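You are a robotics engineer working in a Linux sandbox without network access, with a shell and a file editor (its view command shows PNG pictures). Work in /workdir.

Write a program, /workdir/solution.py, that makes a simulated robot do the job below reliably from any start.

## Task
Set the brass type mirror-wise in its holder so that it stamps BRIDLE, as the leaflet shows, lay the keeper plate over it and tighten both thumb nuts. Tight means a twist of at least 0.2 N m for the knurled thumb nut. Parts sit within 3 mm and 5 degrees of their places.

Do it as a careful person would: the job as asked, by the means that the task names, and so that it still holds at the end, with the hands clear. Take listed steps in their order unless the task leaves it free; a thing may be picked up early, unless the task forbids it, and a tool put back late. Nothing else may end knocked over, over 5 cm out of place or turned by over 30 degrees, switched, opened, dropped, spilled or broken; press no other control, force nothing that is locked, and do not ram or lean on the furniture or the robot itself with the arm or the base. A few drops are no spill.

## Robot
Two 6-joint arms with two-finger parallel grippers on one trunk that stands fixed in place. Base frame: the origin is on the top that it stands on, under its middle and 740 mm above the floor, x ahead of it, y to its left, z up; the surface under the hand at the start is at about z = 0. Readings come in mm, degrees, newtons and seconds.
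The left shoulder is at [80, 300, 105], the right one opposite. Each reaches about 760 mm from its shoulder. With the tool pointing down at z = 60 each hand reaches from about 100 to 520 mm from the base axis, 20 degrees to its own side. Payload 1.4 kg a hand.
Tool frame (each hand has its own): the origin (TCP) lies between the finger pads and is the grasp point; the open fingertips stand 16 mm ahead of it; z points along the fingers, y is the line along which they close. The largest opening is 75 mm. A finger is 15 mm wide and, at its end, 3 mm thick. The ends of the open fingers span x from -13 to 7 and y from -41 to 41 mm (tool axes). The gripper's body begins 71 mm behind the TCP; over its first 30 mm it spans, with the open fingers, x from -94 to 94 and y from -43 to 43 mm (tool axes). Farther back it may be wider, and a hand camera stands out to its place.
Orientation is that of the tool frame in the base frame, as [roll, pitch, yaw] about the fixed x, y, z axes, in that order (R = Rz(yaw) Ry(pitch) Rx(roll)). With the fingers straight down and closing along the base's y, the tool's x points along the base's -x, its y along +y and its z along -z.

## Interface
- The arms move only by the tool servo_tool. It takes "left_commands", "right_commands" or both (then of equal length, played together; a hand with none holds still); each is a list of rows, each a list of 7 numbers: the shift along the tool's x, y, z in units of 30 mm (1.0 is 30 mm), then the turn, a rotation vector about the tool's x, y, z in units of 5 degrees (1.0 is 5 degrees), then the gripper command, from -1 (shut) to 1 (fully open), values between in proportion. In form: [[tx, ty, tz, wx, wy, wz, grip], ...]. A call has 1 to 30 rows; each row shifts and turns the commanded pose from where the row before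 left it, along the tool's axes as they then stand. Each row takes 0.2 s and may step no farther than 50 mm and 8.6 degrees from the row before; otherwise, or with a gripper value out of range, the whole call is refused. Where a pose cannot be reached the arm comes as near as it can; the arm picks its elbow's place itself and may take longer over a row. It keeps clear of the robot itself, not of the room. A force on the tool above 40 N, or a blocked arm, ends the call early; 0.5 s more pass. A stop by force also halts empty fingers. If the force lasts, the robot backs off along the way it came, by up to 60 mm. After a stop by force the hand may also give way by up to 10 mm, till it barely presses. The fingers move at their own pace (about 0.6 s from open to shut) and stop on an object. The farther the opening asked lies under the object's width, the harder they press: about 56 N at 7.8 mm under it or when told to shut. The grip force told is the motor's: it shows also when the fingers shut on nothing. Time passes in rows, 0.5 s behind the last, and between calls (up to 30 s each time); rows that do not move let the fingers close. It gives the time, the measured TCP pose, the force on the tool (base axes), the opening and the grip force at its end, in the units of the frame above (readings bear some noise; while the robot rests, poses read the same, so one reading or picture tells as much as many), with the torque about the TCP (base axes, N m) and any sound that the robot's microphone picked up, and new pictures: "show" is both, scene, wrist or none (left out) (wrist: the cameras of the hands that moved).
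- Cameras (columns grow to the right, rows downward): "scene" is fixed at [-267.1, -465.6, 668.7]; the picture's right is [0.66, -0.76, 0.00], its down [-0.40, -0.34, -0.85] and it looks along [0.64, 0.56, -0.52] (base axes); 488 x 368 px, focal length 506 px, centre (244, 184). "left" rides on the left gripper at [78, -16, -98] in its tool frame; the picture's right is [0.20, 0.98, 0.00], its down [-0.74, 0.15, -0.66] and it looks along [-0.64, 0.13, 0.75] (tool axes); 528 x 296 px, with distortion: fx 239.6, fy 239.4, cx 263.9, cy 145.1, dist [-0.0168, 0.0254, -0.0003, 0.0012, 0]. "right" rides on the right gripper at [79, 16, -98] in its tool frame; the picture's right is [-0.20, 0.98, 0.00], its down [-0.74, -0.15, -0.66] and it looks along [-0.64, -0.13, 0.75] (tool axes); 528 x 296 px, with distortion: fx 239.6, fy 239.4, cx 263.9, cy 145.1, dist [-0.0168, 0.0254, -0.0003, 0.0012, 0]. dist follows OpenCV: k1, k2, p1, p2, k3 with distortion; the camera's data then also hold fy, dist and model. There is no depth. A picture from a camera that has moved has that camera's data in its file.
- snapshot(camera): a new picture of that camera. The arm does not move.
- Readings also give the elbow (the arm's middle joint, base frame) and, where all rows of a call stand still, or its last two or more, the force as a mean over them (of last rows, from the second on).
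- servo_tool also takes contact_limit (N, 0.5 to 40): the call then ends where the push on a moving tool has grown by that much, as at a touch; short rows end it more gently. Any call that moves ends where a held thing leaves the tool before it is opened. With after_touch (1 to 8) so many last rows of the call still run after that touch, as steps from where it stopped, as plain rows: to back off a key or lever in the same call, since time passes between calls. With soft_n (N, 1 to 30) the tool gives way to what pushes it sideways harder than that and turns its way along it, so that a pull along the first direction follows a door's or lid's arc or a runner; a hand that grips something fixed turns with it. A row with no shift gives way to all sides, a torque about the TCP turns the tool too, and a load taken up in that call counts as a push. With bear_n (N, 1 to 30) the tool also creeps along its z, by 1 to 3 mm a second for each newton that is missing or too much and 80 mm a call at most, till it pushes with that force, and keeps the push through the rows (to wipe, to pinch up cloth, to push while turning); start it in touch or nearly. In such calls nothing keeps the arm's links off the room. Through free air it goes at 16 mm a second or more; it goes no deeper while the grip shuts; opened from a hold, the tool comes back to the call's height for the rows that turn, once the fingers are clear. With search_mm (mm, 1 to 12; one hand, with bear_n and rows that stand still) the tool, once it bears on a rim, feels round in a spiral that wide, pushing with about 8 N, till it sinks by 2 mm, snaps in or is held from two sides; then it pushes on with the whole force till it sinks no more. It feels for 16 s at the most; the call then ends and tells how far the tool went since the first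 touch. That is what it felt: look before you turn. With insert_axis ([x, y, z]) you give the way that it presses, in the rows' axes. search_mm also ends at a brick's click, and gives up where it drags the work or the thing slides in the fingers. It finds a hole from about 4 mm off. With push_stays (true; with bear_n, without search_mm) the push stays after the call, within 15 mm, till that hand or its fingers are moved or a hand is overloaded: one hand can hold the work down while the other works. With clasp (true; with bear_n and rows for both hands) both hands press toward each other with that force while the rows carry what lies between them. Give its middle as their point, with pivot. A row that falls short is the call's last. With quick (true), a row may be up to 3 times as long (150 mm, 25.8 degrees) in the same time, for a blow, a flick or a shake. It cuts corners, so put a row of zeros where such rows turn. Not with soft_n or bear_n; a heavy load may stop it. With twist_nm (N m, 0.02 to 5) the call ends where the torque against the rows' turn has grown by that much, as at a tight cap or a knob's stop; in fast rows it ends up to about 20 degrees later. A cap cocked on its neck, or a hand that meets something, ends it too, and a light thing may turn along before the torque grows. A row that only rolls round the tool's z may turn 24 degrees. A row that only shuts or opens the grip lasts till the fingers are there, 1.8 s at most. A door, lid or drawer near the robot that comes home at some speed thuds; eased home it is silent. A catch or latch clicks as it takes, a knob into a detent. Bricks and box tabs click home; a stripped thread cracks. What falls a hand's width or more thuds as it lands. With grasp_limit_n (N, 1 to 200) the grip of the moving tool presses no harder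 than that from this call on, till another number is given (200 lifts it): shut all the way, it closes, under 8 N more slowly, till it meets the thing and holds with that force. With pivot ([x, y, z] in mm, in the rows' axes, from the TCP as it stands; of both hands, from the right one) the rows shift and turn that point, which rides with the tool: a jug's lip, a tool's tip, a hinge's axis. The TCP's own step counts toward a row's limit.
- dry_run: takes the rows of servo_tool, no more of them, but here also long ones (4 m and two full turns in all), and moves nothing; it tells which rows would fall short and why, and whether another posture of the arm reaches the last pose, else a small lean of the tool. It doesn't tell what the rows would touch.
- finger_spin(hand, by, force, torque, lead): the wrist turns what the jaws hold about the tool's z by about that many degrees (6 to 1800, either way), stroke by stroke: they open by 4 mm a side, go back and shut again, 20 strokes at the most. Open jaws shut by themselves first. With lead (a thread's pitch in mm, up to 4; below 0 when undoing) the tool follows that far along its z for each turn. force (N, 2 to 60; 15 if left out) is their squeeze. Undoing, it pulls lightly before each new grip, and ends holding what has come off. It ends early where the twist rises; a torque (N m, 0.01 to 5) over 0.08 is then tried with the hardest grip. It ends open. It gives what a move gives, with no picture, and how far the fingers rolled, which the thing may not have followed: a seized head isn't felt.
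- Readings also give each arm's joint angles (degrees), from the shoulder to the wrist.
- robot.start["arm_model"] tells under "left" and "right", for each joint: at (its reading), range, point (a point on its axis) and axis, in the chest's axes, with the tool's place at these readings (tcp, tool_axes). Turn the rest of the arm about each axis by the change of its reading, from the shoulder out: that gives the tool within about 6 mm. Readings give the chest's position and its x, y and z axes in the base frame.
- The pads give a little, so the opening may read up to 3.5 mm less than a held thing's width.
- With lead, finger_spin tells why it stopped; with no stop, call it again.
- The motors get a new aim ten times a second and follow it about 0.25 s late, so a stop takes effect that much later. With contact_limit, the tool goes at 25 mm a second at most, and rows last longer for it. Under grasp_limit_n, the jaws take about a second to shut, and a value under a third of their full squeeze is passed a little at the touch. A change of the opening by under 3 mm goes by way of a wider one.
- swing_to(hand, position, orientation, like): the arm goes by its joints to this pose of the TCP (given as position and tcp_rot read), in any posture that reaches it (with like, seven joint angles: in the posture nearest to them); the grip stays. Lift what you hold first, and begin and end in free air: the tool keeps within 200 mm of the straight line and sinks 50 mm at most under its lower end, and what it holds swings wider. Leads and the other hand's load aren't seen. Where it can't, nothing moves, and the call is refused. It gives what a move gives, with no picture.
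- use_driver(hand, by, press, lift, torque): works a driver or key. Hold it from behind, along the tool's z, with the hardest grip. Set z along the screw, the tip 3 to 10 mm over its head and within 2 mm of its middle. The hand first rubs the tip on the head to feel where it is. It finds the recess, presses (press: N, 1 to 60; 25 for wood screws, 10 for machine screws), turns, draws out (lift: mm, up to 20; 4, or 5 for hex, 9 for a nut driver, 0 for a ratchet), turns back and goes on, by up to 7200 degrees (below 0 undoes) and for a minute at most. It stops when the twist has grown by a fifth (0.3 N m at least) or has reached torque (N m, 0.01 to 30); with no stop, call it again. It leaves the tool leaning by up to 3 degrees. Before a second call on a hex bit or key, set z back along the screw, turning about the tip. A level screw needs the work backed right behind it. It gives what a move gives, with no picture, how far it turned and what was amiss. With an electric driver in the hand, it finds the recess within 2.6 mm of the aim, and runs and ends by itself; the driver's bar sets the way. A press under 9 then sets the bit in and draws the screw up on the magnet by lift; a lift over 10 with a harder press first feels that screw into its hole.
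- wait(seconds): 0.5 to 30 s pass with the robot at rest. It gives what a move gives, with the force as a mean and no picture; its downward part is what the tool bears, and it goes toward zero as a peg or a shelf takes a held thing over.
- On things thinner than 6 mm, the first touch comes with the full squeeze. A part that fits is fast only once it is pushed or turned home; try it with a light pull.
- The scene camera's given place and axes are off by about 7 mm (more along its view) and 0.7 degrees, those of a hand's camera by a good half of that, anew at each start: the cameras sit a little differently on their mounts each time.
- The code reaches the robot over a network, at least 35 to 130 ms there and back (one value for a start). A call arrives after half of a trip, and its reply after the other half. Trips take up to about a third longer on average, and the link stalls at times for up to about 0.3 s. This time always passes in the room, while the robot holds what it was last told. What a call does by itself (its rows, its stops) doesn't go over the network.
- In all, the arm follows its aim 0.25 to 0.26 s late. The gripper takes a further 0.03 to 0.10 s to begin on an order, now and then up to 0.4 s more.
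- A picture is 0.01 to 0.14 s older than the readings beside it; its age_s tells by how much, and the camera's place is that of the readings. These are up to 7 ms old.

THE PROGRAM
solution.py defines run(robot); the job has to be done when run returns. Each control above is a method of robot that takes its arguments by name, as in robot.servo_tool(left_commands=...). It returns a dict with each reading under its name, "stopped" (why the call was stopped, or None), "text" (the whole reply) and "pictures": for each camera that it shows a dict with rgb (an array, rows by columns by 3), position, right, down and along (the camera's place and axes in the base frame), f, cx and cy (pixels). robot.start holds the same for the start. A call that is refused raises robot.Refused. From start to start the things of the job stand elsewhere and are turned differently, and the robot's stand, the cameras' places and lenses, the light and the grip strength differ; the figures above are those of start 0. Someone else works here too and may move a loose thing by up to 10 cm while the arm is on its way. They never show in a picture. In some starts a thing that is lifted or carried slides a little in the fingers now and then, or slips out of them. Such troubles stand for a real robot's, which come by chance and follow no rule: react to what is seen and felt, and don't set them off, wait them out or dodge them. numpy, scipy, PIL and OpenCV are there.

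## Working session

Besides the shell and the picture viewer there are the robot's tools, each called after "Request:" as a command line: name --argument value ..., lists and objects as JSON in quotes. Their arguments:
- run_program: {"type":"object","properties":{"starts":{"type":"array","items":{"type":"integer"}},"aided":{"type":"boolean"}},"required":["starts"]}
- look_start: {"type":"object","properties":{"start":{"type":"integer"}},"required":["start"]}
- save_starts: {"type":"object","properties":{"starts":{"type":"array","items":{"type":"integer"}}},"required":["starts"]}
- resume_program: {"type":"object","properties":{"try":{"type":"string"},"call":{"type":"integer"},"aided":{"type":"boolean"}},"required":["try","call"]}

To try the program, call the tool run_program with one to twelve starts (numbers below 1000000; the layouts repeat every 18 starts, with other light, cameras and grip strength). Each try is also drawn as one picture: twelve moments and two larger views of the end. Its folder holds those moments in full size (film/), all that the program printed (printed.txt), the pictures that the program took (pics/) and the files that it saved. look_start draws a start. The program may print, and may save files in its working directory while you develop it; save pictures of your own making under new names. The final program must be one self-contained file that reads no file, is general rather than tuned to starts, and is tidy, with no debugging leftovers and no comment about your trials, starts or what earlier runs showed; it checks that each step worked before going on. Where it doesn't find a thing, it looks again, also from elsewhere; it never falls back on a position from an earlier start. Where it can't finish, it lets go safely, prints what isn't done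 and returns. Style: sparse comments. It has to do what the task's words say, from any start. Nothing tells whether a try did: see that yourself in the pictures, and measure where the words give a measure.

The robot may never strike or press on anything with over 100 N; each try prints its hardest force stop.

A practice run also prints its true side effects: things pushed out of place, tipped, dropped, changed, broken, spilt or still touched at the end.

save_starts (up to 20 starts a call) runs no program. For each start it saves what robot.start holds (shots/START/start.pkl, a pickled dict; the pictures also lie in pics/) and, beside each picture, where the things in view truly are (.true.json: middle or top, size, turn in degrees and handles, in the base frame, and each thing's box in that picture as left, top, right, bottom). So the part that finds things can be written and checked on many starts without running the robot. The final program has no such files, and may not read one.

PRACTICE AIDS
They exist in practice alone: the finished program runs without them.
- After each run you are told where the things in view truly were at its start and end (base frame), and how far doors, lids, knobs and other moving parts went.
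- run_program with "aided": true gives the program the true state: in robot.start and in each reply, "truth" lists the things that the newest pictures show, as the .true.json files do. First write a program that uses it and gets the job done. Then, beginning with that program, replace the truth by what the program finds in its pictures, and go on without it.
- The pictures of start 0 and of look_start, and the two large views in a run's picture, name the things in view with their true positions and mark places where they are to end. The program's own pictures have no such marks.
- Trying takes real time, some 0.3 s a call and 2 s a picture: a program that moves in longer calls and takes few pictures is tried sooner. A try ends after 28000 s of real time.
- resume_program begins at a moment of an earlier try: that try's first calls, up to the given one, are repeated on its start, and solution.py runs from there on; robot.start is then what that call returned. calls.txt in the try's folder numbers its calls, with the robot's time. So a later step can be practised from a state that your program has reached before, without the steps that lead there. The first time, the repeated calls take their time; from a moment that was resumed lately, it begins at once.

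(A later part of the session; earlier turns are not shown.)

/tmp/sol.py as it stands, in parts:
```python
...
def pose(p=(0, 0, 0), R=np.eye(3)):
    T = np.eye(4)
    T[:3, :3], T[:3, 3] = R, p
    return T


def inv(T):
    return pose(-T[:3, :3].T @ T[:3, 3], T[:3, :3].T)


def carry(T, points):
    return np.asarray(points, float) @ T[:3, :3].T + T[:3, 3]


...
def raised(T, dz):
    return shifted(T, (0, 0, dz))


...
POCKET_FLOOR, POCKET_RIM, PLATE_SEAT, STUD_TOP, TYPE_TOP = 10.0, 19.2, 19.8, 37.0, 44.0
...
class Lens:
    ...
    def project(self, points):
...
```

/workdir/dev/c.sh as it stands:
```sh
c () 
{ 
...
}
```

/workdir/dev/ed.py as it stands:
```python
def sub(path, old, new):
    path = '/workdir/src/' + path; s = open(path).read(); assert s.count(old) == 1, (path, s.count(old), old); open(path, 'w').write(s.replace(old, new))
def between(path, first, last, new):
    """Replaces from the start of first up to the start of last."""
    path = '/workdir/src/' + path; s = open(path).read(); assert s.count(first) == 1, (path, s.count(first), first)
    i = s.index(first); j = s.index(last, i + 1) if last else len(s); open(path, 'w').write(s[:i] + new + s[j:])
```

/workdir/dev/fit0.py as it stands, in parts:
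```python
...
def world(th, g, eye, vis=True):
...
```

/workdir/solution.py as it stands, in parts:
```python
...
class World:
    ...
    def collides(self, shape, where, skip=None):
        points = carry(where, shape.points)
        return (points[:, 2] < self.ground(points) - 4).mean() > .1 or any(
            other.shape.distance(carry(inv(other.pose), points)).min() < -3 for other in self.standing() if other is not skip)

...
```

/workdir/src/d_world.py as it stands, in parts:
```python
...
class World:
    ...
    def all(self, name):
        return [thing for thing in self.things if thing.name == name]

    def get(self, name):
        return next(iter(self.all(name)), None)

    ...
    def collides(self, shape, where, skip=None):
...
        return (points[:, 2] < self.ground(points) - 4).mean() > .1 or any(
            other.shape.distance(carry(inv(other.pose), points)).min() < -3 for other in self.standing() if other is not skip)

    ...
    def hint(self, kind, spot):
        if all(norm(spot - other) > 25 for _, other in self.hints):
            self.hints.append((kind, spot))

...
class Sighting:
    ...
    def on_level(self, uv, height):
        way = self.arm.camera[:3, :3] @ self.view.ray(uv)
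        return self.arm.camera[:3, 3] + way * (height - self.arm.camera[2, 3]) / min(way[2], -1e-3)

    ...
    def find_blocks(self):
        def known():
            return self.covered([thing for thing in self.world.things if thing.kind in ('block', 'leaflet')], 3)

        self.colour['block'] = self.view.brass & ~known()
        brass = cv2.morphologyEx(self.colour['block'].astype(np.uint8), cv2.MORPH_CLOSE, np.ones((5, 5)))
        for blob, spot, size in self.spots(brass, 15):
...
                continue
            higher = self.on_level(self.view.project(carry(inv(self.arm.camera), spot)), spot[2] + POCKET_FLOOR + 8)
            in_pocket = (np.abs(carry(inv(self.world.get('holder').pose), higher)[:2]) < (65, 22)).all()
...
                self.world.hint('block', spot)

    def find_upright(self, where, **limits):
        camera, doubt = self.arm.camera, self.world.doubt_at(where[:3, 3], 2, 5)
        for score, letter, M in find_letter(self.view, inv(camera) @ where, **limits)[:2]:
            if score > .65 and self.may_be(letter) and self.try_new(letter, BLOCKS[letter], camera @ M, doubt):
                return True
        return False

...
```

```bash
cd /workdir/dev; python3 - <<'EOF'
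from ed import *
sub('d_world.py', "        points = carry(where, shape.points)\n        return (points[:, 2] < self.ground", "        points = carry(where, np.r_[shape.points, shape.boxes.mean(1)])\n        return (points[:, 2] < self.ground")
between('d_world.py', "            if size < 60 or known()", "    def find_upright", '''            if size < 60 or known()[blob].mean() > .7:
                continue
            higher = self.on_level(self.view.project(carry(inv(self.arm.camera), spot)), spot[2] + POCKET_FLOOR + 8)
            in_pocket = (np.abs(carry(inv(self.world.get('holder').pose), higher)[:2]) < (65, 22)).all()
            found = in_pocket and self.find_upright(raised(pose(higher), -23)) or self.find_upright(raised(pose(spot), -15))
            if not found and size > 150:
                self.world.hint('block', spot)

''')
EOF
grep -n "def collides" -A4 ../src/d_world.py; cd ../runs; . ../dev/c.sh; c 112 335 432 230 | grep -v " move \[" | sed 's/ hints.*//; s/leaflet@[-0-9,]* | //; s/| [BRIDLEHPT] [-0-9.,]* *//g; s/ M \[.*//' | head -90
```

```text
87:    def collides(self, shape, where, skip=None):
88-        points = carry(where, np.r_[shape.points, shape.boxes.mean(1)])
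89-        return (points[:, 2] < self.ground(points) - 4).mean() > .1 or any(
90-            other.shape.distance(carry(inv(other.pose), points)).min() < -3 for other in self.standing() if other is not skip)
91-
  [336] pic 73 l 0.3s holder 0.0,-1.0,-0.5,-1 | plate 0.1,-0.2,1.3,-1 | rests@285,185,-91 
== checkpoint 336 lay_plate ()
     true [415.0, 135.0, 28.0] -90.0 [('B', 51.0, 0.0, 36.0, -90.0, 0), ('R', 31.0, 1.0, 36.0, -90.0, 0), ('I', 11.0, 0.0, 36.0, -90.0, 0), ('D', -9.0, 0.0, 36.0, -90.0, 0), ('L', -29.0, 0.0, 36.0, -90.0, 0), ('E', -51.0, 0.0, 36.
==== [336] fasten (100.0,) t=723
[336] choose_grasp 
[336] pick nut right at [468.32 -90.67] grasp [  8.   8. -90.] cost 10.0
  [339] pic 74 r 0.1s nut -1.7,-1.6,-0.3,0 
  [347] pic 75 r 0.2s holder 0.1,-0.9,-0.6,-1 | nut* -1.1,0.9,3.2,0 | plate 0.2,-0.5,1.1,-0 
  [349] pic 76 r 0.2s holder 0.1,-1.0,-0.8,-0 | nut* -0.5,-0.2,2.3,0 | plate 0.2,-0.5,0.9,-0 
[354] work_down 
    [355] press -> nut [101.62  -1.96  39.31] rot [ -0.31  -0.29 105.27] F [0.9 0.4 3.2]
    [356] press -> nut [101.66  -1.95  39.21] rot [ -0.05   0.28 105.32] F [0.7 0.1 4.1]
    [357] press -> nut [99.59  0.21 36.4 ] rot [  0.01   0.4  105.  ] F [-2.1 -1.8 -1.2]
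    [358] press -> nut [99.25  0.06 36.62] rot [  0.17   0.54 104.97] F [1.7 1.5 3.2]
    [359] press -> nut [99.02 -0.2  36.24] rot [  0.23   0.66 104.66] F [-2.3 -1.4 -0.3]
    [360] press -> nut [99.01 -0.18 36.45] rot [  0.33   0.68 104.74] F [ 0.1 -0.7  2.9]
    [361] press -> nut [98.07 -0.85 37.08] rot [  0.08   0.51 105.29] F [4.  4.1 2.5]
    [362] press -> nut [99.03 -0.27 36.14] rot [  0.21   0.75 104.86] F [1.3 0.4 3.7]
    [363] press -> nut [99.32  0.11 36.39] rot [  0.09   0.51 105.29] F [3.2 1.8 2.1]
    [364] press -> nut [98.25 -0.88 36.42] rot [  0.12   0.72 105.07] F [ 1.7 -1.   3.8]
    [365] press -> nut [98.56 -0.77 35.73] rot [  0.12   0.72 104.88] F [-3.6 -2.5 -2.2]
  [370] pic 77 r 0.2s holder 0.0,-0.9,-0.8,-0 | nut* -0.8,0.3,2.1,0 | plate 0.1,-0.5,0.8,-0 
[371] work_down 
    [372] press -> nut [99.01  0.21 35.87] rot [  0.11   0.32 104.87] F [1.4 0.  4.7]
    [373] press -> nut [99.16  0.27 35.89] rot [ -0.03   0.49 104.89] F [1.7 0.2 4.9]
    [374] press -> nut [99.1   0.29 35.83] rot [  0.01   0.7  104.48] F [-1.  -0.2  1. ]
    [375] press -> nut [98.99  0.22 35.94] rot [  0.1    0.72 104.46] F [ 1.  -0.1  3.5]
    [376] press -> nut [99.36  0.64 35.76] rot [  0.18   0.85 104.54] F [-1.3 -2.5  0.9]
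    [377] press -> nut [99.16  0.44 35.96] rot [  0.18   0.85 104.64] F [-0.1  0.2  4.4]
    [378] press -> nut [98.43 -0.29 36.09] rot [ -0.26   0.62 105.03] F [2.4 1.3 3. ]
    [379] press -> nut [99.2   0.38 35.63] rot [ -0.1    0.76 104.7 ] F [1.8 0.2 3.9]
    [380] press -> nut [98.49 -0.26 36.31] rot [ -0.19   0.74 104.81] F [3.3 1.1 3.5]
    [381] press -> nut [98.36 -0.33 36.03] rot [ -0.13   0.86 104.6 ] F [4.2 1.5 4.5]
    [382] press -> nut [98.48 -0.44 35.23] rot [  0.18   0.83 104.74] F [-5.  -3.3 -0.2]
  [386] pic 78 r 0.2s holder 0.0,-1.0,-0.9,-0 | nut* -0.3,-0.2,0.7,0 | plate 0.1,-0.5,0.7,-0 
[388] work_down 
    [389] press -> nut [98.98 -0.34 35.73] rot [  0.38   0.31 105.03] F [0.4 0.5 3.9]
    [390] press -> nut [98.95 -0.41 35.66] rot [  0.45   0.43 104.92] F [1.7 1.1 4. ]
    [391] press -> nut [98.59 -0.72 35.58] rot [  0.4    0.62 104.82] F [-1.8 -1.5  0.3]
    [392] press -> nut [98.48 -0.79 35.69] rot [  0.49   0.64 104.8 ] F [2.  0.  3.9]
    [393] press -> nut [98.88 -0.36 35.49] rot [  0.19   0.66 104.75] F [-1.7 -1.8  1. ]
    [394] press -> nut [98.68 -0.54 35.59] rot [  0.28   0.69 104.83] F [-0.9 -1.   2.6]
    [395] press -> nut [98.43 -0.91 35.81] rot [  0.04   0.83 104.77] F [3.4 0.6 4. ]
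    [396] press -> nut [98.34 -0.7  35.2 ] rot [  0.04   0.83 104.77] F [ 1.1 -0.4  3.8]
    [397] press -> nut [98.87 -0.71 35.98] rot [ -0.02   0.7  105.09] F [ 1.7 -0.4  2.6]
    [398] press -> nut [98.65 -0.48 35.1 ] rot [  0.05   0.82 104.97] F [ 1.4 -0.1  5.3]
    [399] press -> nut [98.84 -0.28 35.12] rot [  0.33   0.9  105.02] F [-3.1 -3.5 -0.3]
>>>> [401] Setback: the nut did not go onto its stud.
[403] set_aside [ 320. -115.] -145
  [405] pic 79 r 0.3s holder 0.1,-0.8,-0.7,-0 | nut* -1.9,-1.1,0.9,0 | plate 0.0,-0.7,0.5,-0 
  [414] pic 80 l 0.3s holder 0.3,-0.9,-0.6,-0 | plate 0.2,-0.9,0.2,-0 
[414] choose_grasp 
[414] pick nut left at [ 319.78 -115.  ] grasp [  0.   0. -30.] cost 5.674138079236086
  [416] pic 81 l 0.1s nut -2.9,-1.0,-0.2,0
  [423] pic 82 l 0.2s holder 0.4,-1.0,-0.6,-0 | nut* -1.0,-0.7,-1.3,0 | plate 0.3,-1.0,0.1,-0 | rests@285,185,-91 
  [425] pic 83 l 0.2s holder 0.4,-1.0,-0.7,-0 | nut* -0.8,-1.0,-0.9,0 | plate 0.3,-1.0,0.1,-0 | rests@285,185,-91 
[427] work_down 
    [428] press -> nut [100.48   0.03  33.16] rot [  0.3   -0.28 -15.15] F [ 1.8 -1.1  2.2]
  [432] pic 84 l 0.3s holder 0.3,-1.0,-0.7,-0 | nut -1.1,-1.0,-0.6,0 | plate 0.3,-1.0,0.1,-0 | rests@285,185,-91 
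[432] plan_stroke 
```

```bash
cd /workdir/runs; . ../dev/c.sh; c 105 350 530 330 | grep -v " move \[" | sed 's/leaflet@[-0-9,]* | //; s/| [BRIDLEHPT] [-0-9.,]* *//g; s/ M \[.*//' | cut -c1-190 | awk '/press ->/{n++; if (n%4!=1) next} {print}' | head -90
```

```text
  [351] pic 71 l 0.2s holder 0.3,7.3,-0.8,-1 hints b325,-213
[351] choose_grasp 
[351] pick plate left at [335.14 145.01] grasp [-31.   0. 177.] cost 20.0
  [353] pic 72 l 0.2s holder 0.3,7.5,-0.8,-1 | plate 0.2,10.0,-0.8,-1 hints b325,-213
   [360] stopped: stopped in row 6 (left hand): the held thing left the tool; the commanded pose is now the measured one
   [360] extra: {'stopped in row 6 (left hand)': 'the held thing left the tool; the commanded pose is now the measured one'}
>>>> [361] Setback: the plate slipped out of the hand.
[362] examine plate [470.58  92.41  24.  ]
  [364] pic 73 l 0.4s holder 0.1,7.6,-0.9,-1 | rests@335,145,-91 hints b325,-213 b331,211
  [366] pic 74 l 0.4s holder 0.2,7.6,-0.9,-1 | rests@335,145,-91 hints b325,-213 b331,211
[366] salvage plate [470.58  92.41  24.  ]
   (salvage computed 6s)
   (examine computed 8s)
[366] examine plate [387.5 135.   24. ]
  [368] pic 75 l 0.4s holder 0.2,7.6,-0.9,-1 | rests@335,145,-91 hints b325,-213
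  [370] pic 76 l 0.4s holder 0.2,7.6,-0.9,-1 | rests@335,145,-91 hints b325,-213
[370] salvage plate [387.5 135.   24. ]
   (salvage computed 7s)
   (examine computed 8s)
[370] check_row 
  [372] pic 77 l 0.2s holder 0.3,7.7,-0.9,-1 hints b325,-213
[372] choose_grasp 
[372] move_aside plate [385.77 130.37  18.14] tilt 12
>>>> [372] Setback: no hand can take the plate.
  [374] pic 78 l 0.4s holder 0.2,7.7,-0.9,-1 hints b325,-213
[374] examine plate [385.77 130.37  24.  ]
  [376] pic 79 l 0.3s holder 0.2,7.8,-0.9,-1 | rests@335,145,-91 hints b325,-213
  [378] pic 80 l 0.3s holder 0.3,7.8,-0.9,-1 | rests@335,145,-91 hints b325,-213
[378] salvage plate [385.77 130.37  24.  ]
   (salvage computed 8s)
   (examine computed 9s)
  [380] pic 81 l 0.3s P 4.8,10.7,0.1,-2 | nut 5.3,9.5,-0.2,0 hints b325,-213
  [382] pic 82 l 0.5s holder 0.3,7.8,-0.9,-1 | rests@335,145,-91 hints b325,-213
  [384] pic 83 l 0.3s P 4.8,10.7,0.1,-2 hints b325,-213
  [386] pic 84 l 0.4s nut -4.5,9.2,-0.2,0 
  [388] pic 85 l 0.3s P 4.7,10.7,0.1,-1
  [391] pic 86 r 0.4s nut -4.5,9.1,-0.2,0 
  [393] pic 87 r 0.4s holder 0.3,7.8,-0.9,-1 | rests@335,145,-91 | nut 5.2,9.5,-0.2,0 
  [396] pic 88 l 0.3s 
  [398] pic 89 l 0.3s 
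[398] examine plate [396.36 109.83  24.  ]
  [400] pic 90 l 0.4s holder 0.3,7.9,-0.9,-1 | rests@335,145,-91 
  [402] pic 91 l 0.4s holder 0.3,7.9,-0.9,-1 | rests@335,145,-91 
[402] salvage plate [396.36 109.83  24.  ]
   (salvage computed 8s)
   (examine computed 9s)
[402] check_row 
  [404] pic 92 l 0.4s holder 0.3,7.8,-0.9,-1 | plate 0.5,9.2,-0.6,-2
[404] choose_grasp 
[404] move_aside plate [386.51 130.18  18.42] tilt 13
>>>> [404] Setback: no hand can take the plate.
  [406] pic 93 l 0.4s holder 0.3,7.8,-0.8,-1 
[406] examine plate [386.51 130.18  24.  ]
  [408] pic 94 l 0.4s holder 0.3,7.8,-0.8,-1 | rests@335,145,-91 
  [411] pic 95 r 0.4s holder 0.4,7.8,-0.8,-1 | rests@335,145,-91 
[411] salvage plate [386.51 130.18  24.  ]
   (salvage computed 8s)
   (examine computed 9s)
[411] check_row 
  [413] pic 96 r 0.4s holder 0.3,7.7,-0.8,-1 | plate 0.5,9.5,-0.8,-1
[413] choose_grasp 
[413] pick plate left at [386.37 130.64] grasp [-31.   0. 177.] cost 31.868365935193246
  [416] pic 97 l 0.3s holder 0.3,7.6,-0.7,-1 | rests@335,145,-91 | plate 0.3,9.3,-1.8,-1
  [424] pic 98 l 0.3s R -0.1,7.4,-0.5,-1 | rests@335,145,-91 | plate* 0.3,6.3,0.3,-1
  [428] pic 99 l 0.7s R 0.3,7.5,-0.5,-0 | rests@335,145,-91 | plate* 0.6,6.6,-0.1,-1
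[432] work_down 
    [433] press -> plate [ 0.2   0.3  37.68] rot [ 0.09 -0.33  0.17] F [ 0.3  0.1 -1.9]
    [437] press -> plate [ 0.86  0.13 23.94] rot [ 0.67 -0.51  0.03] F [ 0.  -0.6 -0.2]
    [441] press -> plate [ 1.33 -0.23 24.08] rot [ 0.4  -0.82  0.18] F [-1.4  0.6  0.6]
    [445] press -> plate [ 1.14 -0.11 24.  ] rot [ 0.51 -1.08 -0.02] F [ 0.3 -0.7 -1.6]
  [449] pic 100 l 0.5s R 0.0,7.5,-0.5,-1 | rests@335,145,-91 | plate* 0.3,6.4,1.3,-1
  [453] pic 101 l 0.2s R -0.0,7.5,-0.4,-1 | rests@335,145,-91 | plate* 0.7,6.8,1.0,-1
[458] work_down 
    [461] press -> plate [-0.54  0.42 25.79] rot [ 0.83 -0.1   0.23] F [ 0.6 -1.4 -0.5]
    [465] press -> plate [ 0.09  0.49 24.27] rot [ 0.55 -0.12  0.33] F [ 2.9 -0.4 -0.9]
    [469] press -> plate [ 0.68 -0.18 25.48] rot [ 1.14 -0.67  0.06] F [-1.1  0.4 -2.2]
  [474] pic 102 l 0.4s R -0.1,7.7,-0.5,-1 | rests@335,145,-91 | plate* 0.2,6.3,1.1,-1
  [477] pic 103 l 0.2s R 0.0,7.8,-0.4,-1 | rests@335,145,-91 | plate* 0.4,6.1,0.5,-1
[481] work_down 
    [483] press -> plate [ 0.12  0.73 35.56] rot [ 0.68 -0.24  0.03] F [-0.3 -0.1 -2.4]
    [487] press -> plate [ 0.67 -0.12 25.68] rot [ 0.6  -0.25 -0.01] F [ 0.7  0.  -1.3]
    [491] press -> plate [ 1.98  0.37 23.31] rot [ 0.6  -0.06 -0.18] F [-0.5  0.4  1. ]
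  [497] pic 104 l 0.3s R -0.1,7.5,-0.5,-1 | rests@335,145,-91 | plate* 0.5,6.0,1.1,-1
>>>> [497] Setback: the plate did not go down over the type.
[497] set_aside [335.27 145.17] -91
  [499] pic 105 l 0.2s holder 0.3,7.7,-0.8,-1 | rests@335,145,-91 | plate* 0.4,8.7,1.1,-1
  [507] pic 106 l 0.3s holder 0.2,7.8,-1.0,-1 
[507] check_row 
  [509] pic 107 l 0.2s holder 0.4,7.9,-1.1,-1 
[509] choose_grasp 
```

```bash
cd /workdir; ls; wc -l src/*; cat dev/build.py; cat dev/ed.py; cat dev/c.sh
```

```text
dev
lay.py
pics
runs
shots
solution.py
src
start0
   202 src/a_geom.py
   195 src/b_shapes.py
   338 src/c_vision.py
   426 src/d_world.py
   286 src/e_arm.py
   373 src/f_job.py
   319 src/g_steps.py
  2139 total
import sys, glob
def text(extra=()):
    parts = [open(f).read().rstrip('\n') for f in sorted(glob.glob('/workdir/src/[a-z]_*.py'))] + [open(f).read() for f in extra]
    return '\n\n\n'.join(parts).rstrip('\n') + '\n'
if __name__ == '__main__':
    open('/workdir/solution.py', 'w').write(text(sys.argv[1:]))
def sub(path, old, new):
    path = '/workdir/src/' + path; s = open(path).read(); assert s.count(old) == 1, (path, s.count(old), old); open(path, 'w').write(s.replace(old, new))
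def between(path, first, last, new):
    """Replaces from the start of first up to the start of last."""
    path = '/workdir/src/' + path; s = open(path).read(); assert s.count(first) == 1, (path, s.count(first), first)
    i = s.index(first); j = s.index(last, i + 1) if last else len(s); open(path, 'w').write(s[:i] + new + s[j:])
c () 
{ 
    awk -v a=$2 -v b=$3 'match($0,/\[[0-9]+\]/){n=substr($0,RSTART+1,RLENGTH-2)+0} n>=a && n<=b' ${RUN:-020}_start$1/log.txt | cut -c1-${4:-230}
}
```

```bash
cd /workdir; cat src/g_steps.py
```

```text
# ---------------------------------------------------------------- the job

SLOTS = dict(zip(WORD, (51.3, 31.1, 10.9, -9.3, -29.5, -50.6)))
STUDS, TIGHT, STROKE_OPENING = (STUD_SPACING, -STUD_SPACING), 0.4, 42


class Job(Handler):
    def on_holder(self, x, z, yaw=0):
        return self.world.get('holder').pose @ flat(x, 0, z, yaw)

    def offset(self, thing, x, z):
        """Where a thing is against a place on the holder: shifts along, across and up, and its tilt."""
        T = inv(self.on_holder(x, z)) @ thing.where()
        return np.r_[T[:3, 3], tilt(T)]

    def at_place(self, thing, x, z, limits):
        return thing in self.world.standing() and (np.abs(self.offset(thing, x, z)) < limits).all()

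    def confirm(self, thing, in_order):
        """Makes sure by a picture that a thing is at its place; in doubt, looks again from elsewhere."""
        for looks_left in (2, 1, 0):
            if thing.seen == self.world.pictures and in_order():
                return
            if looks_left and thing in self.world.things:
                self.world.loosen(thing, (2, 2, 2, 1, 1, 1))
                self.look_at(carry(thing.pose, thing.shape.points), 250 if thing.small else 350)
        raise Setback(f'{thing.title} is not at its place')

    # ---- the type

    def block_places(self, letter):
        return [self.on_holder(SLOTS[letter], POCKET_FLOOR, yaw) for yaw in ((0, 180) if letter == 'I' else (0,))]

    def followers(self, letter):
        """The blocks in the pocket that belong after this one."""
        return [block for later in WORD[WORD.index(letter) + 1:] for block in self.world.all(later)
                if self.at_place(block, 0, POCKET_FLOOR, (58, 8, 4, 10))]

    def seated(self, letter):
        block = self.world.get(letter)
        return (self.at_place(block, SLOTS[letter], POCKET_FLOOR, (3.5, 3, 3, 5))
                and any(abs(heading(inv(place) @ block.pose)) < 8 for place in self.block_places(letter)))

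    def check_row(self, letters):
        row = [carry(self.on_holder(SLOTS[letter], POCKET_FLOOR), PLAIN_BLOCK.points) for letter in letters]
        sighting = self.look_at(np.vstack(row), 260)
        for letter in letters:
            if sighting and not self.world.sure(letter):
                sighting.find_upright(self.on_holder(SLOTS[letter], POCKET_FLOOR), span=6, yaws=(0, 180))

    def set_type(self, letters):
        """Sees to it that these letters stand in the pocket; all but the last should do so already."""
        for _ in range(2):
            if not all(map(self.seated, letters[:-1])):
                self.check_row(letters[:-1])
        for letter in letters:
            if not self.seated(letter):
                self.block(letter)
            if not self.seated(letter):
                for block in reversed(self.followers(letter)):
                    self.move_aside(block)
                self.seat_block(letter)

    def seat_block(self, letter):
        """The foot enters the pocket tilted, slides to the near wall and so drops in; then it closes up the row."""
        arm, place = self.fetch(lambda: self.block(letter), lambda: self.block_places(letter))
        block, slot, last = arm.held, SLOTS[letter], letter == WORD[-1]
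        yaw = wrap(heading(place) - heading(self.on_holder(0, 0)))

        def aim(along, across, z, roll, pitch=0):
            R = rot('y', pitch) @ rot('x', roll) @ rot('z', yaw)
            return self.on_holder(slot, 0) @ pose((along, across, z), R) @ inv(block.pose)

        self.hover(arm, aim(-7, 3, POCKET_FLOOR, 8))
        for attempt in range(3):
            arm.settle(aim(-7, 3, TYPE_TOP + 9, 8), 2.5, 2)
            arm.lower(aim(-7, 3, POCKET_RIM + 9, 8))
            self.look(arm)
            arm.settle(aim(-7, 3, POCKET_RIM + 6, 8), 2, 1.5, 4)
            along = 10 if last else -6
            arm.aim = arm.reading
            arm.press([aim(along, 3, POCKET_RIM + 4, 8), aim(along, 2, POCKET_RIM - 6, 8), aim(along, -15, POCKET_RIM - 6, 7),
                       aim(along / 2, -10, POCKET_FLOOR - 4, 3), aim(0, 0, POCKET_FLOOR - 6, 0)], 4)
            if self.offset(block, slot, POCKET_FLOOR)[2] < 3:
                break
            if attempt and self.work_down(arm, aim, POCKET_FLOOR, 3, .7):
                break
            arm.ease(1)
            self.world.loosen(self.world.get('holder'), resting(1, .3))
        else:
            raise Setback(f'{block.title} did not go into the pocket')
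        if last:
            arm.press([aim(-4, 0, POCKET_FLOOR - 3, 0)], 4)
        else:
            arm.press([aim(8, 0, POCKET_FLOOR + 1, 0, -2), aim(17, 2, POCKET_FLOOR + 2, 0, -4), aim(19, -2, POCKET_FLOOR + 2, 0, -4),
                       aim(11, 0, POCKET_FLOOR - 3, 0, -2)], 4)
        arm.ease()
        along = min(self.offset(block, slot, POCKET_FLOOR)[0], 1)
        self.release(arm, self.on_holder(slot + along, POCKET_FLOOR, yaw), resting(1.5, 1), 8)
        self.world.loosen(self.world.get('holder'), resting(.4, .1))
        self.look(arm)
        self.confirm(block, lambda: self.seated(letter))

    def work_down(self, arm, aim, seat, slack, sway):
        """Presses the held part down to its seat, circling ever wider while it catches; tells whether it got there."""
        def height():
            return self.offset(arm.held, 0, 0)[2]

        arm.aim, reach = arm.reading, 3
        while reach < 8:
            before = height()
            arm.press([aim(0, 0, max(before - 11, seat - 6), 0)])
            if height() < seat + slack:
                return True
            if height() > before - 3:
                depth, phases = height() - 5, np.arange(0, 360, 45) + 100 * reach
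                arm.press([aim(*rot('z', phase)[:2, 0] * reach, depth, sway * reach * np.sin(np.radians(2 * phase + 70 * reach)))
                           for phase in phases] + [aim(0, 0, depth, 0)], 7)
                reach += 1
        return height() < seat + slack

    # ---- the plate

    def plate_on(self):
        return self.at_place(self.plate(), 0, PLATE_SEAT, (4, 4, 3, 3))

    def lay_plate(self):
        if self.plate_on():
            return
        self.check_row(WORD)
        self.set_type(WORD)
        arm, place = self.fetch(self.plate, lambda: [self.on_holder(0, PLATE_SEAT, yaw) for yaw in (0, 180)])
        plate, yaw = arm.held, heading(place) - heading(self.on_holder(0, 0))

        def aim(along, across, z, spin):
            return self.on_holder(along + .3, z) @ flat(0, across, 0, yaw + spin) @ inv(plate.pose)

        self.hover(arm, aim(0, 0, PLATE_SEAT, 0))
        for _ in range(3):
            arm.settle(aim(0, 0, TYPE_TOP + 5, 0), 1.2, .6)
            self.look(arm)
            arm.settle(aim(0, 0, TYPE_TOP + 1, 0), .7, .35)
            down = self.work_down(arm, aim, PLATE_SEAT, 2.7, .5)
            self.world.loosen(self.world.get('holder'), resting(.5, .2))
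            if down:
                arm.ease()
                self.release(arm, self.on_holder(0, PLATE_SEAT, yaw), np.array([1, 1, 1, 1, .5, .6]))
                self.look(arm)
                return self.confirm(plate, self.plate_on)
            arm.ease(1)
            arm.move(raised(arm.tool, TYPE_TOP + 16 - self.offset(plate, 0, 0)[2]), 6)
            self.world.loosen(plate, (1, 0, 1, 0, 4, 0))
            self.look(arm)
        raise Setback('the plate did not go down over the type')

    # ---- the nuts

    def nut_on(self, x):
        return next((nut for nut in self.nuts() if self.at_place(nut, x, NUT_SEAT + 2, (4, 4, 6.2, 25))), None)

    def loose_nut(self, x):
        taken = self.nut_on(-x)
        return min((nut for nut in self.nuts() if nut is not taken), key=lambda nut: norm(self.offset(nut, x, 0)[:2]))

    def set_nut(self, x):
        arm, place = self.fetch(lambda: self.loose_nut(x), lambda: [self.on_holder(x, NUT_START, yaw) for yaw in range(0, 360, 15)])
        nut, yaw = arm.held, heading(place) - heading(self.on_holder(0, 0))

        def aim(along, across, z, spin):
            return self.on_holder(x + along, z) @ flat(0, across, 0, yaw + spin) @ inv(nut.pose)

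        self.hover(arm, aim(0, 0, NUT_START, 0))
        for _ in range(3):
            arm.settle(aim(0, 0, STUD_TOP + 7, 0), 2, 1.5)
            self.look(arm)
            arm.settle(aim(0, 0, STUD_TOP + 2, 0), .9, 1)
            if self.work_down(arm, aim, NUT_START - 1, 1.8, 0) and norm(self.offset(nut, x, 0)[:2]) < 3:
                arm.ease()
                self.release(arm, self.on_holder(x, NUT_START), resting(1, .1), 16)
                self.look(arm)
                return self.confirm(nut, lambda: self.at_place(nut, x, NUT_START - 1, (3, 3, 3.2, 6)))
            arm.ease(1)
            arm.move(raised(arm.tool, 10), 6)
        raise Setback('the nut did not go onto its stud')

    def plan_stroke(self, x):
        """The arm, the grasp and the run of headings that turn a nut on this stud farthest in one go."""
        skip, options = [self.nut_on(x), self.world.get('plate'), self.world.get('holder')], []
        for lean, arm in itertools.product(LEANS, self.arms):
            if options and max(options)[0] > 160:
                break
            grasp = Grasp(0, lean, 26, 4.5)
            free = [arm.can_work(self.on_holder(x, NUT_SEAT, -yaw) @ grasp.pose, STROKE_OPENING, None, skip, 2, 6) for yaw in range(0, 360, 8)]
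            for start in np.flatnonzero(np.array(free) & ~np.roll(free, 1)):
                length = np.argmin(np.roll(free, -start))
                options.append((8 * length - abs(lean), len(options), arm, grasp, -8 * (start + np.arange(length))))
        if not options or len(max(options)[4]) < 4:
            raise Setback('no hand has room to turn the nut')
        return max(options)[2:]

    @staticmethod
    def stroke(arm, aim, first, last):
        """Turns the gripped nut, slowly where the twist rises. Gives the heading reached and whether the nut is tight."""
        def reached():
            return first - (heading(aim(first)) - heading(arm.tool) + 30) % 360 + 30

        idle, yaw, alarm = arm.moment[2], first, .2
        while yaw > last + 4:
            stopped = arm.press([aim(each) for each in np.linspace(yaw, last, 2 + int(yaw - last) // 8)[1:]], 12, twist_nm=alarm)
            yaw, alarm = reached() if stopped else last, alarm + .05
            for step in range(14):
                twist = arm.moment[2] - idle
                if norm(arm.error(aim(yaw))[:2]) > 7 or abs(arm.opening - 26) > 3:
                    raise Setback('the fingers slid off the nut')
                if twist > TIGHT:
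                    return yaw, True
                if yaw < last - 1 or not stopped or step > 3 and twist < .12:
                    break
                yaw -= 3
                arm.press([aim(yaw)], 12, rest=1)
        return yaw, False

    def tighten(self, x):
        nut = self.nut_on(x)
        arm, grasp, yaws = self.plan_stroke(x)
        first, last = yaws[[0, -1]]

        def aim(yaw):
            return flat(*nut.pose[:3, 3], heading(self.on_holder(0, 0)) + yaw) @ grasp.pose

        self.use(arm).rise()
        arm.set_opening(STROKE_OPENING, False)
        self.hover(arm, aim(first))
        arm.settle(arm.above(aim(first), None), 2.5, 2)
        if not arm.lower(raised(aim(first), 4)):
            raise Setback('something was in the way of the nut')
        for _ in range(2 + 2800 // (first - last)):
            self.look(arm)
            if nut not in self.world.things or norm(self.offset(nut, x, 0)[:2]) > 4:
                raise Setback('the nut left its stud')
            arm.settle(aim(first), 1.5, 2)
            arm.aim = arm.reading
            if not arm.grasp(grasp.width):
                raise Setback('the nut was not caught on its stud')
            nut.misses = 0
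            yaw, tight = self.stroke(arm, aim, first, last)
            nut.pose = raised(nut.pose, -min(PITCH * (first - yaw) / 360, self.offset(nut, x, NUT_SEAT)[2]))
            arm.set_opening(STROKE_OPENING)
            self.world.loosen(self.world.get('holder'), resting(.3, .1))
            if tight:
                arm.rise()
                self.world.loosen(nut, (0, 0, 3, 0, 0, 0))
                self.look(arm)
                return self.confirm(nut, lambda: self.at_place(nut, x, NUT_SEAT, (3, 3, 3, 6)))
            if arm.press([aim(each) for each in np.linspace(yaw, first, 2 + int(first - yaw) // 8)[1:]], 12):
                raise Setback('the hand met something beside the nut')
        raise Setback('the nut does not get tight')

    def fasten(self, x):
        if not self.nut_on(x):
            self.set_nut(x)
        self.tighten(x)

    # ---- the whole job

    def clear_hands(self):
        for arm in self.arms:
            if not arm.held and arm.grip < -.99 and arm.opening > 5:
                arm.set_opening(STROKE_OPENING)
            arm.rise()
            if arm.held:
                self.put_down(arm)

    def insist(self, step, *arguments):
        """After a setback the hands are emptied and the holder is looked over, and the step begins anew."""
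        self.setbacks = 0
        for attempt in range(12):
            try:
                if attempt:
                    self.clear_hands()
                if attempt and not self.world.fallen:
                    self.setbacks += 1
                    for holder in self.world.all('holder'):
                        self.look_at(carry(holder.pose, HOLDER.points), 330)
                return step(*arguments)
            except Setback as setback:
                last = setback
                print(f'Setback: {setback}.')
        raise last

    def steps(self):
        yield 'finding the parts', self.survey
        for count, letter in enumerate(WORD, 1):
            yield f'setting the {letter}', self.set_type, WORD[:count]
        yield 'laying the keeper plate', self.lay_plate
        yield 'tightening the right nut', self.fasten, STUDS[0]
        yield 'tightening the left nut', self.fasten, STUDS[1]
        yield 'going over the right nut again', self.fasten, STUDS[0]

    def withdraw(self):
        for action in (self.clear_hands, *(arm.park for arm in self.arms)):
            try:
                action()
            except Setback as setback:
                print(f'While withdrawing: {setback}.')


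def run(robot):
    job = Job(robot)
    steps = list(job.steps())
    try:
        while steps:
            job.insist(*steps[0][1:])
            steps.pop(0)
    except Setback as setback:
        print(f'Gave up, as {setback}. Not done: {", ".join(step[0] for step in steps)}.')
    else:
        print(f'The type is set to stamp {WORD}, the keeper plate is on and both nuts are tight.')
    job.withdraw()
```

```bash
cd /workdir; cat src/e_arm.py
```

```text
# ---------------------------------------------------------------- arms

SIDE_WALL, UNSEEN_BEYOND = 690.0, 460.0
RANDOM = np.random.default_rng(1)


class Arm:
    def __init__(self, robot, world, side):
        self.robot, self.world, self.side, self.name = robot, world, side, 'left' if side > 0 else 'right'
        self.slot, self.grip, self.held = world.extend(ARM_DOUBT), 1.0, None
        self.finger_fits = self.sightings = self.width = 0
        world.arms.append(self)
        picture = robot.start['pictures'][self.name]
        u, _, v = np.linalg.svd(np.array([picture['right'], picture['down'], picture['along']]).T)
        reading = self.reading_in(robot.start)
        self.lens, self.q = Lens(picture), inverse(reading, side)
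        self.model = Calibration(side, inv(reading) @ pose(picture['position'], u @ v), np.zeros(len(ARM_DOUBT)))
        self.read(robot.start)
        self.aim = self.reading

    def reading_in(self, reply):
        roll, pitch, yaw = reply[self.name + '_tcp_rot']
        return pose(reply[self.name + '_position'], rot('z', yaw) @ rot('y', pitch) @ rot('x', roll))

    def read(self, reply):
        self.reading = self.reading_in(reply)
        self.opening, self.force = reply[self.name + '_gripper_width'], np.array(reply[self.name + '_contact_force'])
        self.moment = np.array(reply[self.name + '_moment'])
        q = inverse(self.reading, self.side)
        if q is not None:
            self.world.travelled(self, np.abs(q - self.q).max())
            self.q = q

    @property
    def tool(self):
        return self.model.tool(self.q)

    @property
    def camera(self):
        return self.model.camera(self.q)

    # ---- room to move

    def outline(self, T, opening, load):
        points = hand_points(round(opening))
        return carry(T, points if load is None else np.r_[points, load])

    @property
    def load(self):
        return carry(self.held.pose, self.held.shape.points) if self.held else None

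    def lowest(self, T):
        return self.outline(T, self.opening, self.load)[:, 2].min()

    @property
    def other(self):
        return next(arm for arm in self.world.arms if arm is not self)

    def clearance(self, q, opening, load=None, skip=(), other_q=Q_PARK):
        """Least distance, up to 20, of the fingers and their load from everything known; the arm's bulk counts wider."""
        fine, balls = self.outline(self.model.tool(q), opening, load), self.balls(q)
        points, radii = np.r_[fine, balls[:, :3]], np.r_[np.zeros(len(fine)), balls[:, 3] + 5]
        far = np.r_[self.other.balls(other_q), [(*self.other.model.tool(other_q)[:3, 3], 60)]]
        gaps = [20, (balls[:, 2] - balls[:, 3]).min() - BOARD - 5, (SIDE_WALL - np.abs(points[:, 1]) - radii).min(),
                (norm(balls[:, None, :3] - far[:, :3], axis=2) - balls[:, 3:] - far[:, 3]).min() - 30,
                (POLE.distance(points[::-1][:len(balls) + 40]) - radii[::-1][:len(balls) + 40]).min() - 10, self.own_gap(q, opening)]
        if not self.world.get('leaflet'):
            gaps.append((UNSEEN_BEYOND + .45 * points[:, 2] - points[:, 0] - radii).min())
        low = points[:, 2] - radii < 110
        obstacles = [(thing.shape, thing.pose) for thing in self.world.things if not thing.hand and thing not in skip]
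        obstacles += [(UNKNOWN, flat(*spot[:2], 0, 0)) for _, spot in self.world.hints]
        for shape, where in obstacles:
            near = low & (norm(points - where[:3, 3], axis=1) - radii < norm(shape.hi) + 20) | (shape is LEAFLET)
            if near.any():
                gaps.append((shape.distance(carry(inv(where), points[near])) - radii[near]).min() - 6 * (shape is LEAFLET))
        return min(gaps)

    def balls(self, q):
        balls = arm_balls(q + self.model.offsets(q), self.side)
        return np.c_[carry(self.model.base, balls[:, :3]), balls[:, 3]]

    def own_gap(self, q, opening):
        """How far the hand keeps from its own arm's plinth and upper link, beyond what the robot demands."""
        elbow, _, T = links(q, self.side)
        base = arm_base(self.side)
        if norm(T[:2, 3] - base[:2]) > 330:
            return 20
        fingers, balls = carry(T, hand_points(round(opening))), arm_balls(q, self.side)[8:]
        points, radii = np.r_[fingers, balls[:, :3]], np.r_[np.zeros(len(fingers)), balls[:, 3]]
        shoulder = base + rot('z', -self.side * q[0])[:, 0] * SHOULDER
        return (np.minimum(PLINTH.distance(points - base) - 20, segment_distance(points, shoulder, elbow) - 55) - radii).min()

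    def above(self, T, load):
        return raised(T, max(0, self.world.ceiling() + 2 - self.outline(T, 20, load)[:, 2].min()))

    def can_work(self, T, opening, load, skip, room=2.5, margin=5.0):
        """Whether the hand can come straight down to T."""
        top, hand = self.above(T, load), self.outline(T, opening, None)
        if (hand[:, 2] < self.world.ground(hand) + 2).any():
            return False
        for height in (0, top[2, 3] - T[2, 3], 18):
            q = self.model.joints(raised(T, height), margin)
            if q is None or self.clearance(q, opening, load, skip) < room:
                return False
        return True

    def route(self, goal):
        """Joint steps to the goal, bowed upward or aside as far as it takes to pass over everything."""
        floor = min(self.world.ceiling() - 6, self.lowest(self.tool) - 1, self.lowest(self.model.tool(goal)) - 1)
        gap = functools.partial(self.clearance, opening=self.opening, load=self.load, other_q=self.other.q)
        room = min(6, gap(self.q) - 1, gap(goal) - 1)
        bows = [(0, -lift, fold, 0, 0, 0) for lift, fold in ((0, 0), (3, 0), (6, 0), (10, 4), (18, 14), (28, 26))]
        for bow in bows + list(RANDOM.normal((0, -15, 10, 0, 0, 0), (15, 12, 15, 15, 15, 5), (25, 6))):
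            s = np.linspace(0, 1, 3 + int(np.abs(goal - self.q).max() / 5))[1:, None]
            path = self.q + s * (goal - self.q) + np.sin(np.pi * s) * bow
            if all(in_range(q, 1) and in_range(q + self.model.offsets(q), 0) and self.lowest(self.model.tool(q)) > floor for q in path[:-1]):
                if all(gap(q) > room for q in path[:-1]):
                    return path
        return None

    # ---- moving

    def play(self, poses, rest=0, start=None, **options):
        """Leads the hand through poses, as the readings have them, from where it is. Tells why it was stopped."""
        poses = [self.reading if start is None else start, *poses]
        steps = [twist_of(inv(a) @ b) for a, b in zip(poses, poses[1:])] + [np.zeros(6)] * rest
        rows = [[*map(float, step / (30, 30, 30, 5, 5, 5)), float(self.grip)] for step in steps]
        self.aim = poses[-1]
        for first in range(0, len(rows), 30):
            last = first + 30 >= len(rows)
            wanted = {name: value for name, value in options.items() if last or name != 'show'}
            if self.call(**{self.name + '_commands': rows[first:first + 30]}, **wanted):
                self.aim = self.reading
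                return self.reply['stopped']
        return None

    def call(self, **arguments):
        try:
            self.reply = self.robot.servo_tool(**arguments)
        except self.robot.Refused as refusal:
            raise Setback(f'a move was refused: {refusal}')
        for arm in self.world.arms:
            arm.read(self.reply)
        if self.held and self.opening < self.width - 8:
            thing, self.held = self.held, None
            self.world.lose(thing)
            self.world.fallen = thing.kind
            self.set_opening(self.width + 8)
            raise Setback(f'{thing.title} slipped out of the hand')
        return self.reply['stopped']

    def poses_along(self, path, stride=36.0, swing=7.0):
        """Poses at even steps along a path of joints."""
        path = np.r_[[self.q], path]
        poses = [forward(q, self.side) for q in path]
        steps = np.array([twist_of(inv(a) @ b) for a, b in zip(poses, poses[1:])])
        length = np.r_[0, np.cumsum(np.maximum(norm(steps[:, :3], axis=1) / stride, norm(steps[:, 3:], axis=1) / swing) + 1e-6)]
        marks = np.linspace(0, length[-1], 1 + int(np.ceil(length[-1])))[1:]
        return [forward(q, self.side) for q in np.array([np.interp(marks, length, joint) for joint in path.T]).T]

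    def travel(self, goal):
        self.rise()
        for _ in range(3):
            path = self.route(goal)
            if path is None:
                raise Setback(f'the {self.name} arm has no free way')
            stopped = self.play(self.poses_along(path), 1)
            if stopped and 'left the tool' not in stopped:
                raise Setback(f'the {self.name} arm was stopped on its way')
            if np.abs(self.q - goal).max() < 5:
                return

    def line(self, start, T, stride):
        """Read poses that lead the true tool straight to T."""
        q = self.model.joints(T, 0.5)
        if q is None:
            raise Setback(f'the {self.name} arm cannot reach')
        d = twist_of(inv(start) @ forward(q, self.side))
        n = int(np.ceil(max(norm(d[:3]) / stride, norm(d[3:]) / min(8.5, 3 + stride / 2), 1e-3)))
        return [start @ twist(d * (i + 1) / n) for i in range(n)]

    def move(self, T, stride=20.0, **options):
        return self.play(self.line(self.reading, T, stride), **options)

    def press(self, targets, stride=3.0, **options):
        """Leads the aim on from where it was left; the soft joints turn what the hand lags behind into force."""
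        poses = [self.aim]
        for T in targets:
            nearer = [self.tool @ twist(share * twist_of(inv(self.tool) @ T)) for share in (1, .85, .7, .5, .3)]
            poses += self.line(poses[-1], next((N for N in nearer if self.model.joints(N, .5) is not None), T), stride)
        return self.play(poses[1:], start=self.aim, **options)

    def ease(self, share=.65):
        self.play([self.aim @ twist(share * twist_of(inv(self.aim) @ self.reading))], 1, self.aim)

    def error(self, T):
        """What the true tool lacks to T, in the base's axes."""
        return np.r_[T[:3, 3] - self.tool[:3, 3], turn_of(T @ inv(self.tool))]

    def settle(self, T, shift, angle, tries=5):
        """The joints stick, so the hand is nudged until it is near enough."""
        for _ in range(tries):
            error = self.error(T)
            if norm(error[:2]) < shift and abs(error[2]) < 1.5 * shift and norm(error[3:]) < angle:
                return True
            self.move(T)
        return False

    def lower(self, T, limit=22):
        """Comes down to T, and tells whether nothing was in the way."""
        if norm(self.error(T)[:2]) > 8 and not self.settle(raised(T, -self.error(T)[2]), 8, 5, 2):
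            raise Setback(f'the {self.name} hand does not get to where it should come down')
        for _ in range(3):
            before = self.tool[2, 3]
            if not self.move(T, 5, contact_limit=limit):
                return True
            if before - self.tool[2, 3] < 2:
                break
        return self.error(T)[2] > -3

    def rise(self):
        for _ in range(4):
            missing = self.world.ceiling() - self.lowest(self.tool)
            if missing < 4:
                return
            for lift in (missing + 2, missing / 2):
                if self.model.joints(raised(self.tool, lift), 1) is not None:
                    self.move(raised(self.tool, lift))
                    break
            else:
                self.play(self.poses_along([self.q - (0, min(missing / 6 + 1, 8), 0, 0, 0, 0)], 15))

    def set_opening(self, opening, wait=True):
        """Without waiting, the fingers get there during the next move."""
        self.grip, self.opening = np.clip(opening / 37.5 - 1, -1, 1), opening
        if wait:
            self.await_fingers(opening, 3)

    def grasp(self, width):
        """Shuts the fingers and tells whether they hold something that wide."""
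        self.set_opening(0, False)
        return self.await_fingers(width - 1, 4)

    def await_fingers(self, opening, rows):
        for _ in range(3):
            self.play([], rows, self.aim)
            if abs(self.opening - opening) < 3.2:
                return True
        return False

    def parked(self):
        return np.abs(self.q - Q_PARK).max() < 8

    def park(self):
        if not self.parked():
            self.travel(Q_PARK)

    # ---- looking

    def look(self):
        self.play([], 1, self.aim, show='wrist')
        return Sighting(self.world, self, self.reply['pictures'][self.name])

    def in_sight(self, camera, points, mask, reach):
        away = camera[:3, 3] - points
        distance = norm(away, axis=1)
        return self.lens.sees(carry(inv(camera), points), mask, 18) & (distance < reach) & (away[:, 2] > .58 * distance)

    def viewpoint(self, points, reach):
        """Joints from which the camera sees the most of these points, with the number seen."""
        mask, found = self.lens.hand_mask(self.model.mount, self.opening, 16), []
        height = self.world.ceiling() + (0 if self.sightings > 2 else 25)
        for target in points[RANDOM.integers(len(points), size=700)]:
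            lean, roll, spin, across, up, far = RANDOM.uniform((-15, -35, -110, -.6, -.45, .55), (40, 35, 110, .6, .1, .95))
            R = rot('z', azimuth(target - arm_base(self.side))) @ rot('y', -lean) @ rot('x', roll) @ rot('z', spin) @ DOWN
            ray = np.array([across, up, 1])
            T = pose(target - R @ carry(self.model.mount, ray / norm(ray) * far * reach), R)
            q = self.model.joints(T, 5)
            if q is not None and self.lowest(T) > height:
                seen = self.in_sight(T @ self.model.mount, points, mask, reach).sum()
                novelty = min(1, .5 + norm(carry(T, self.model.mount[:3, 3]) - self.world.last_eye) / 220)
                found.append((seen * novelty * (1 - np.abs(q - self.q).max() / 900), seen, q))
        for _, seen, q in sorted(found, key=lambda entry: -entry[0])[:60]:
            if seen and self.clearance(q, self.opening, self.load) > 10:
                return seen, q
        return 0, None
```

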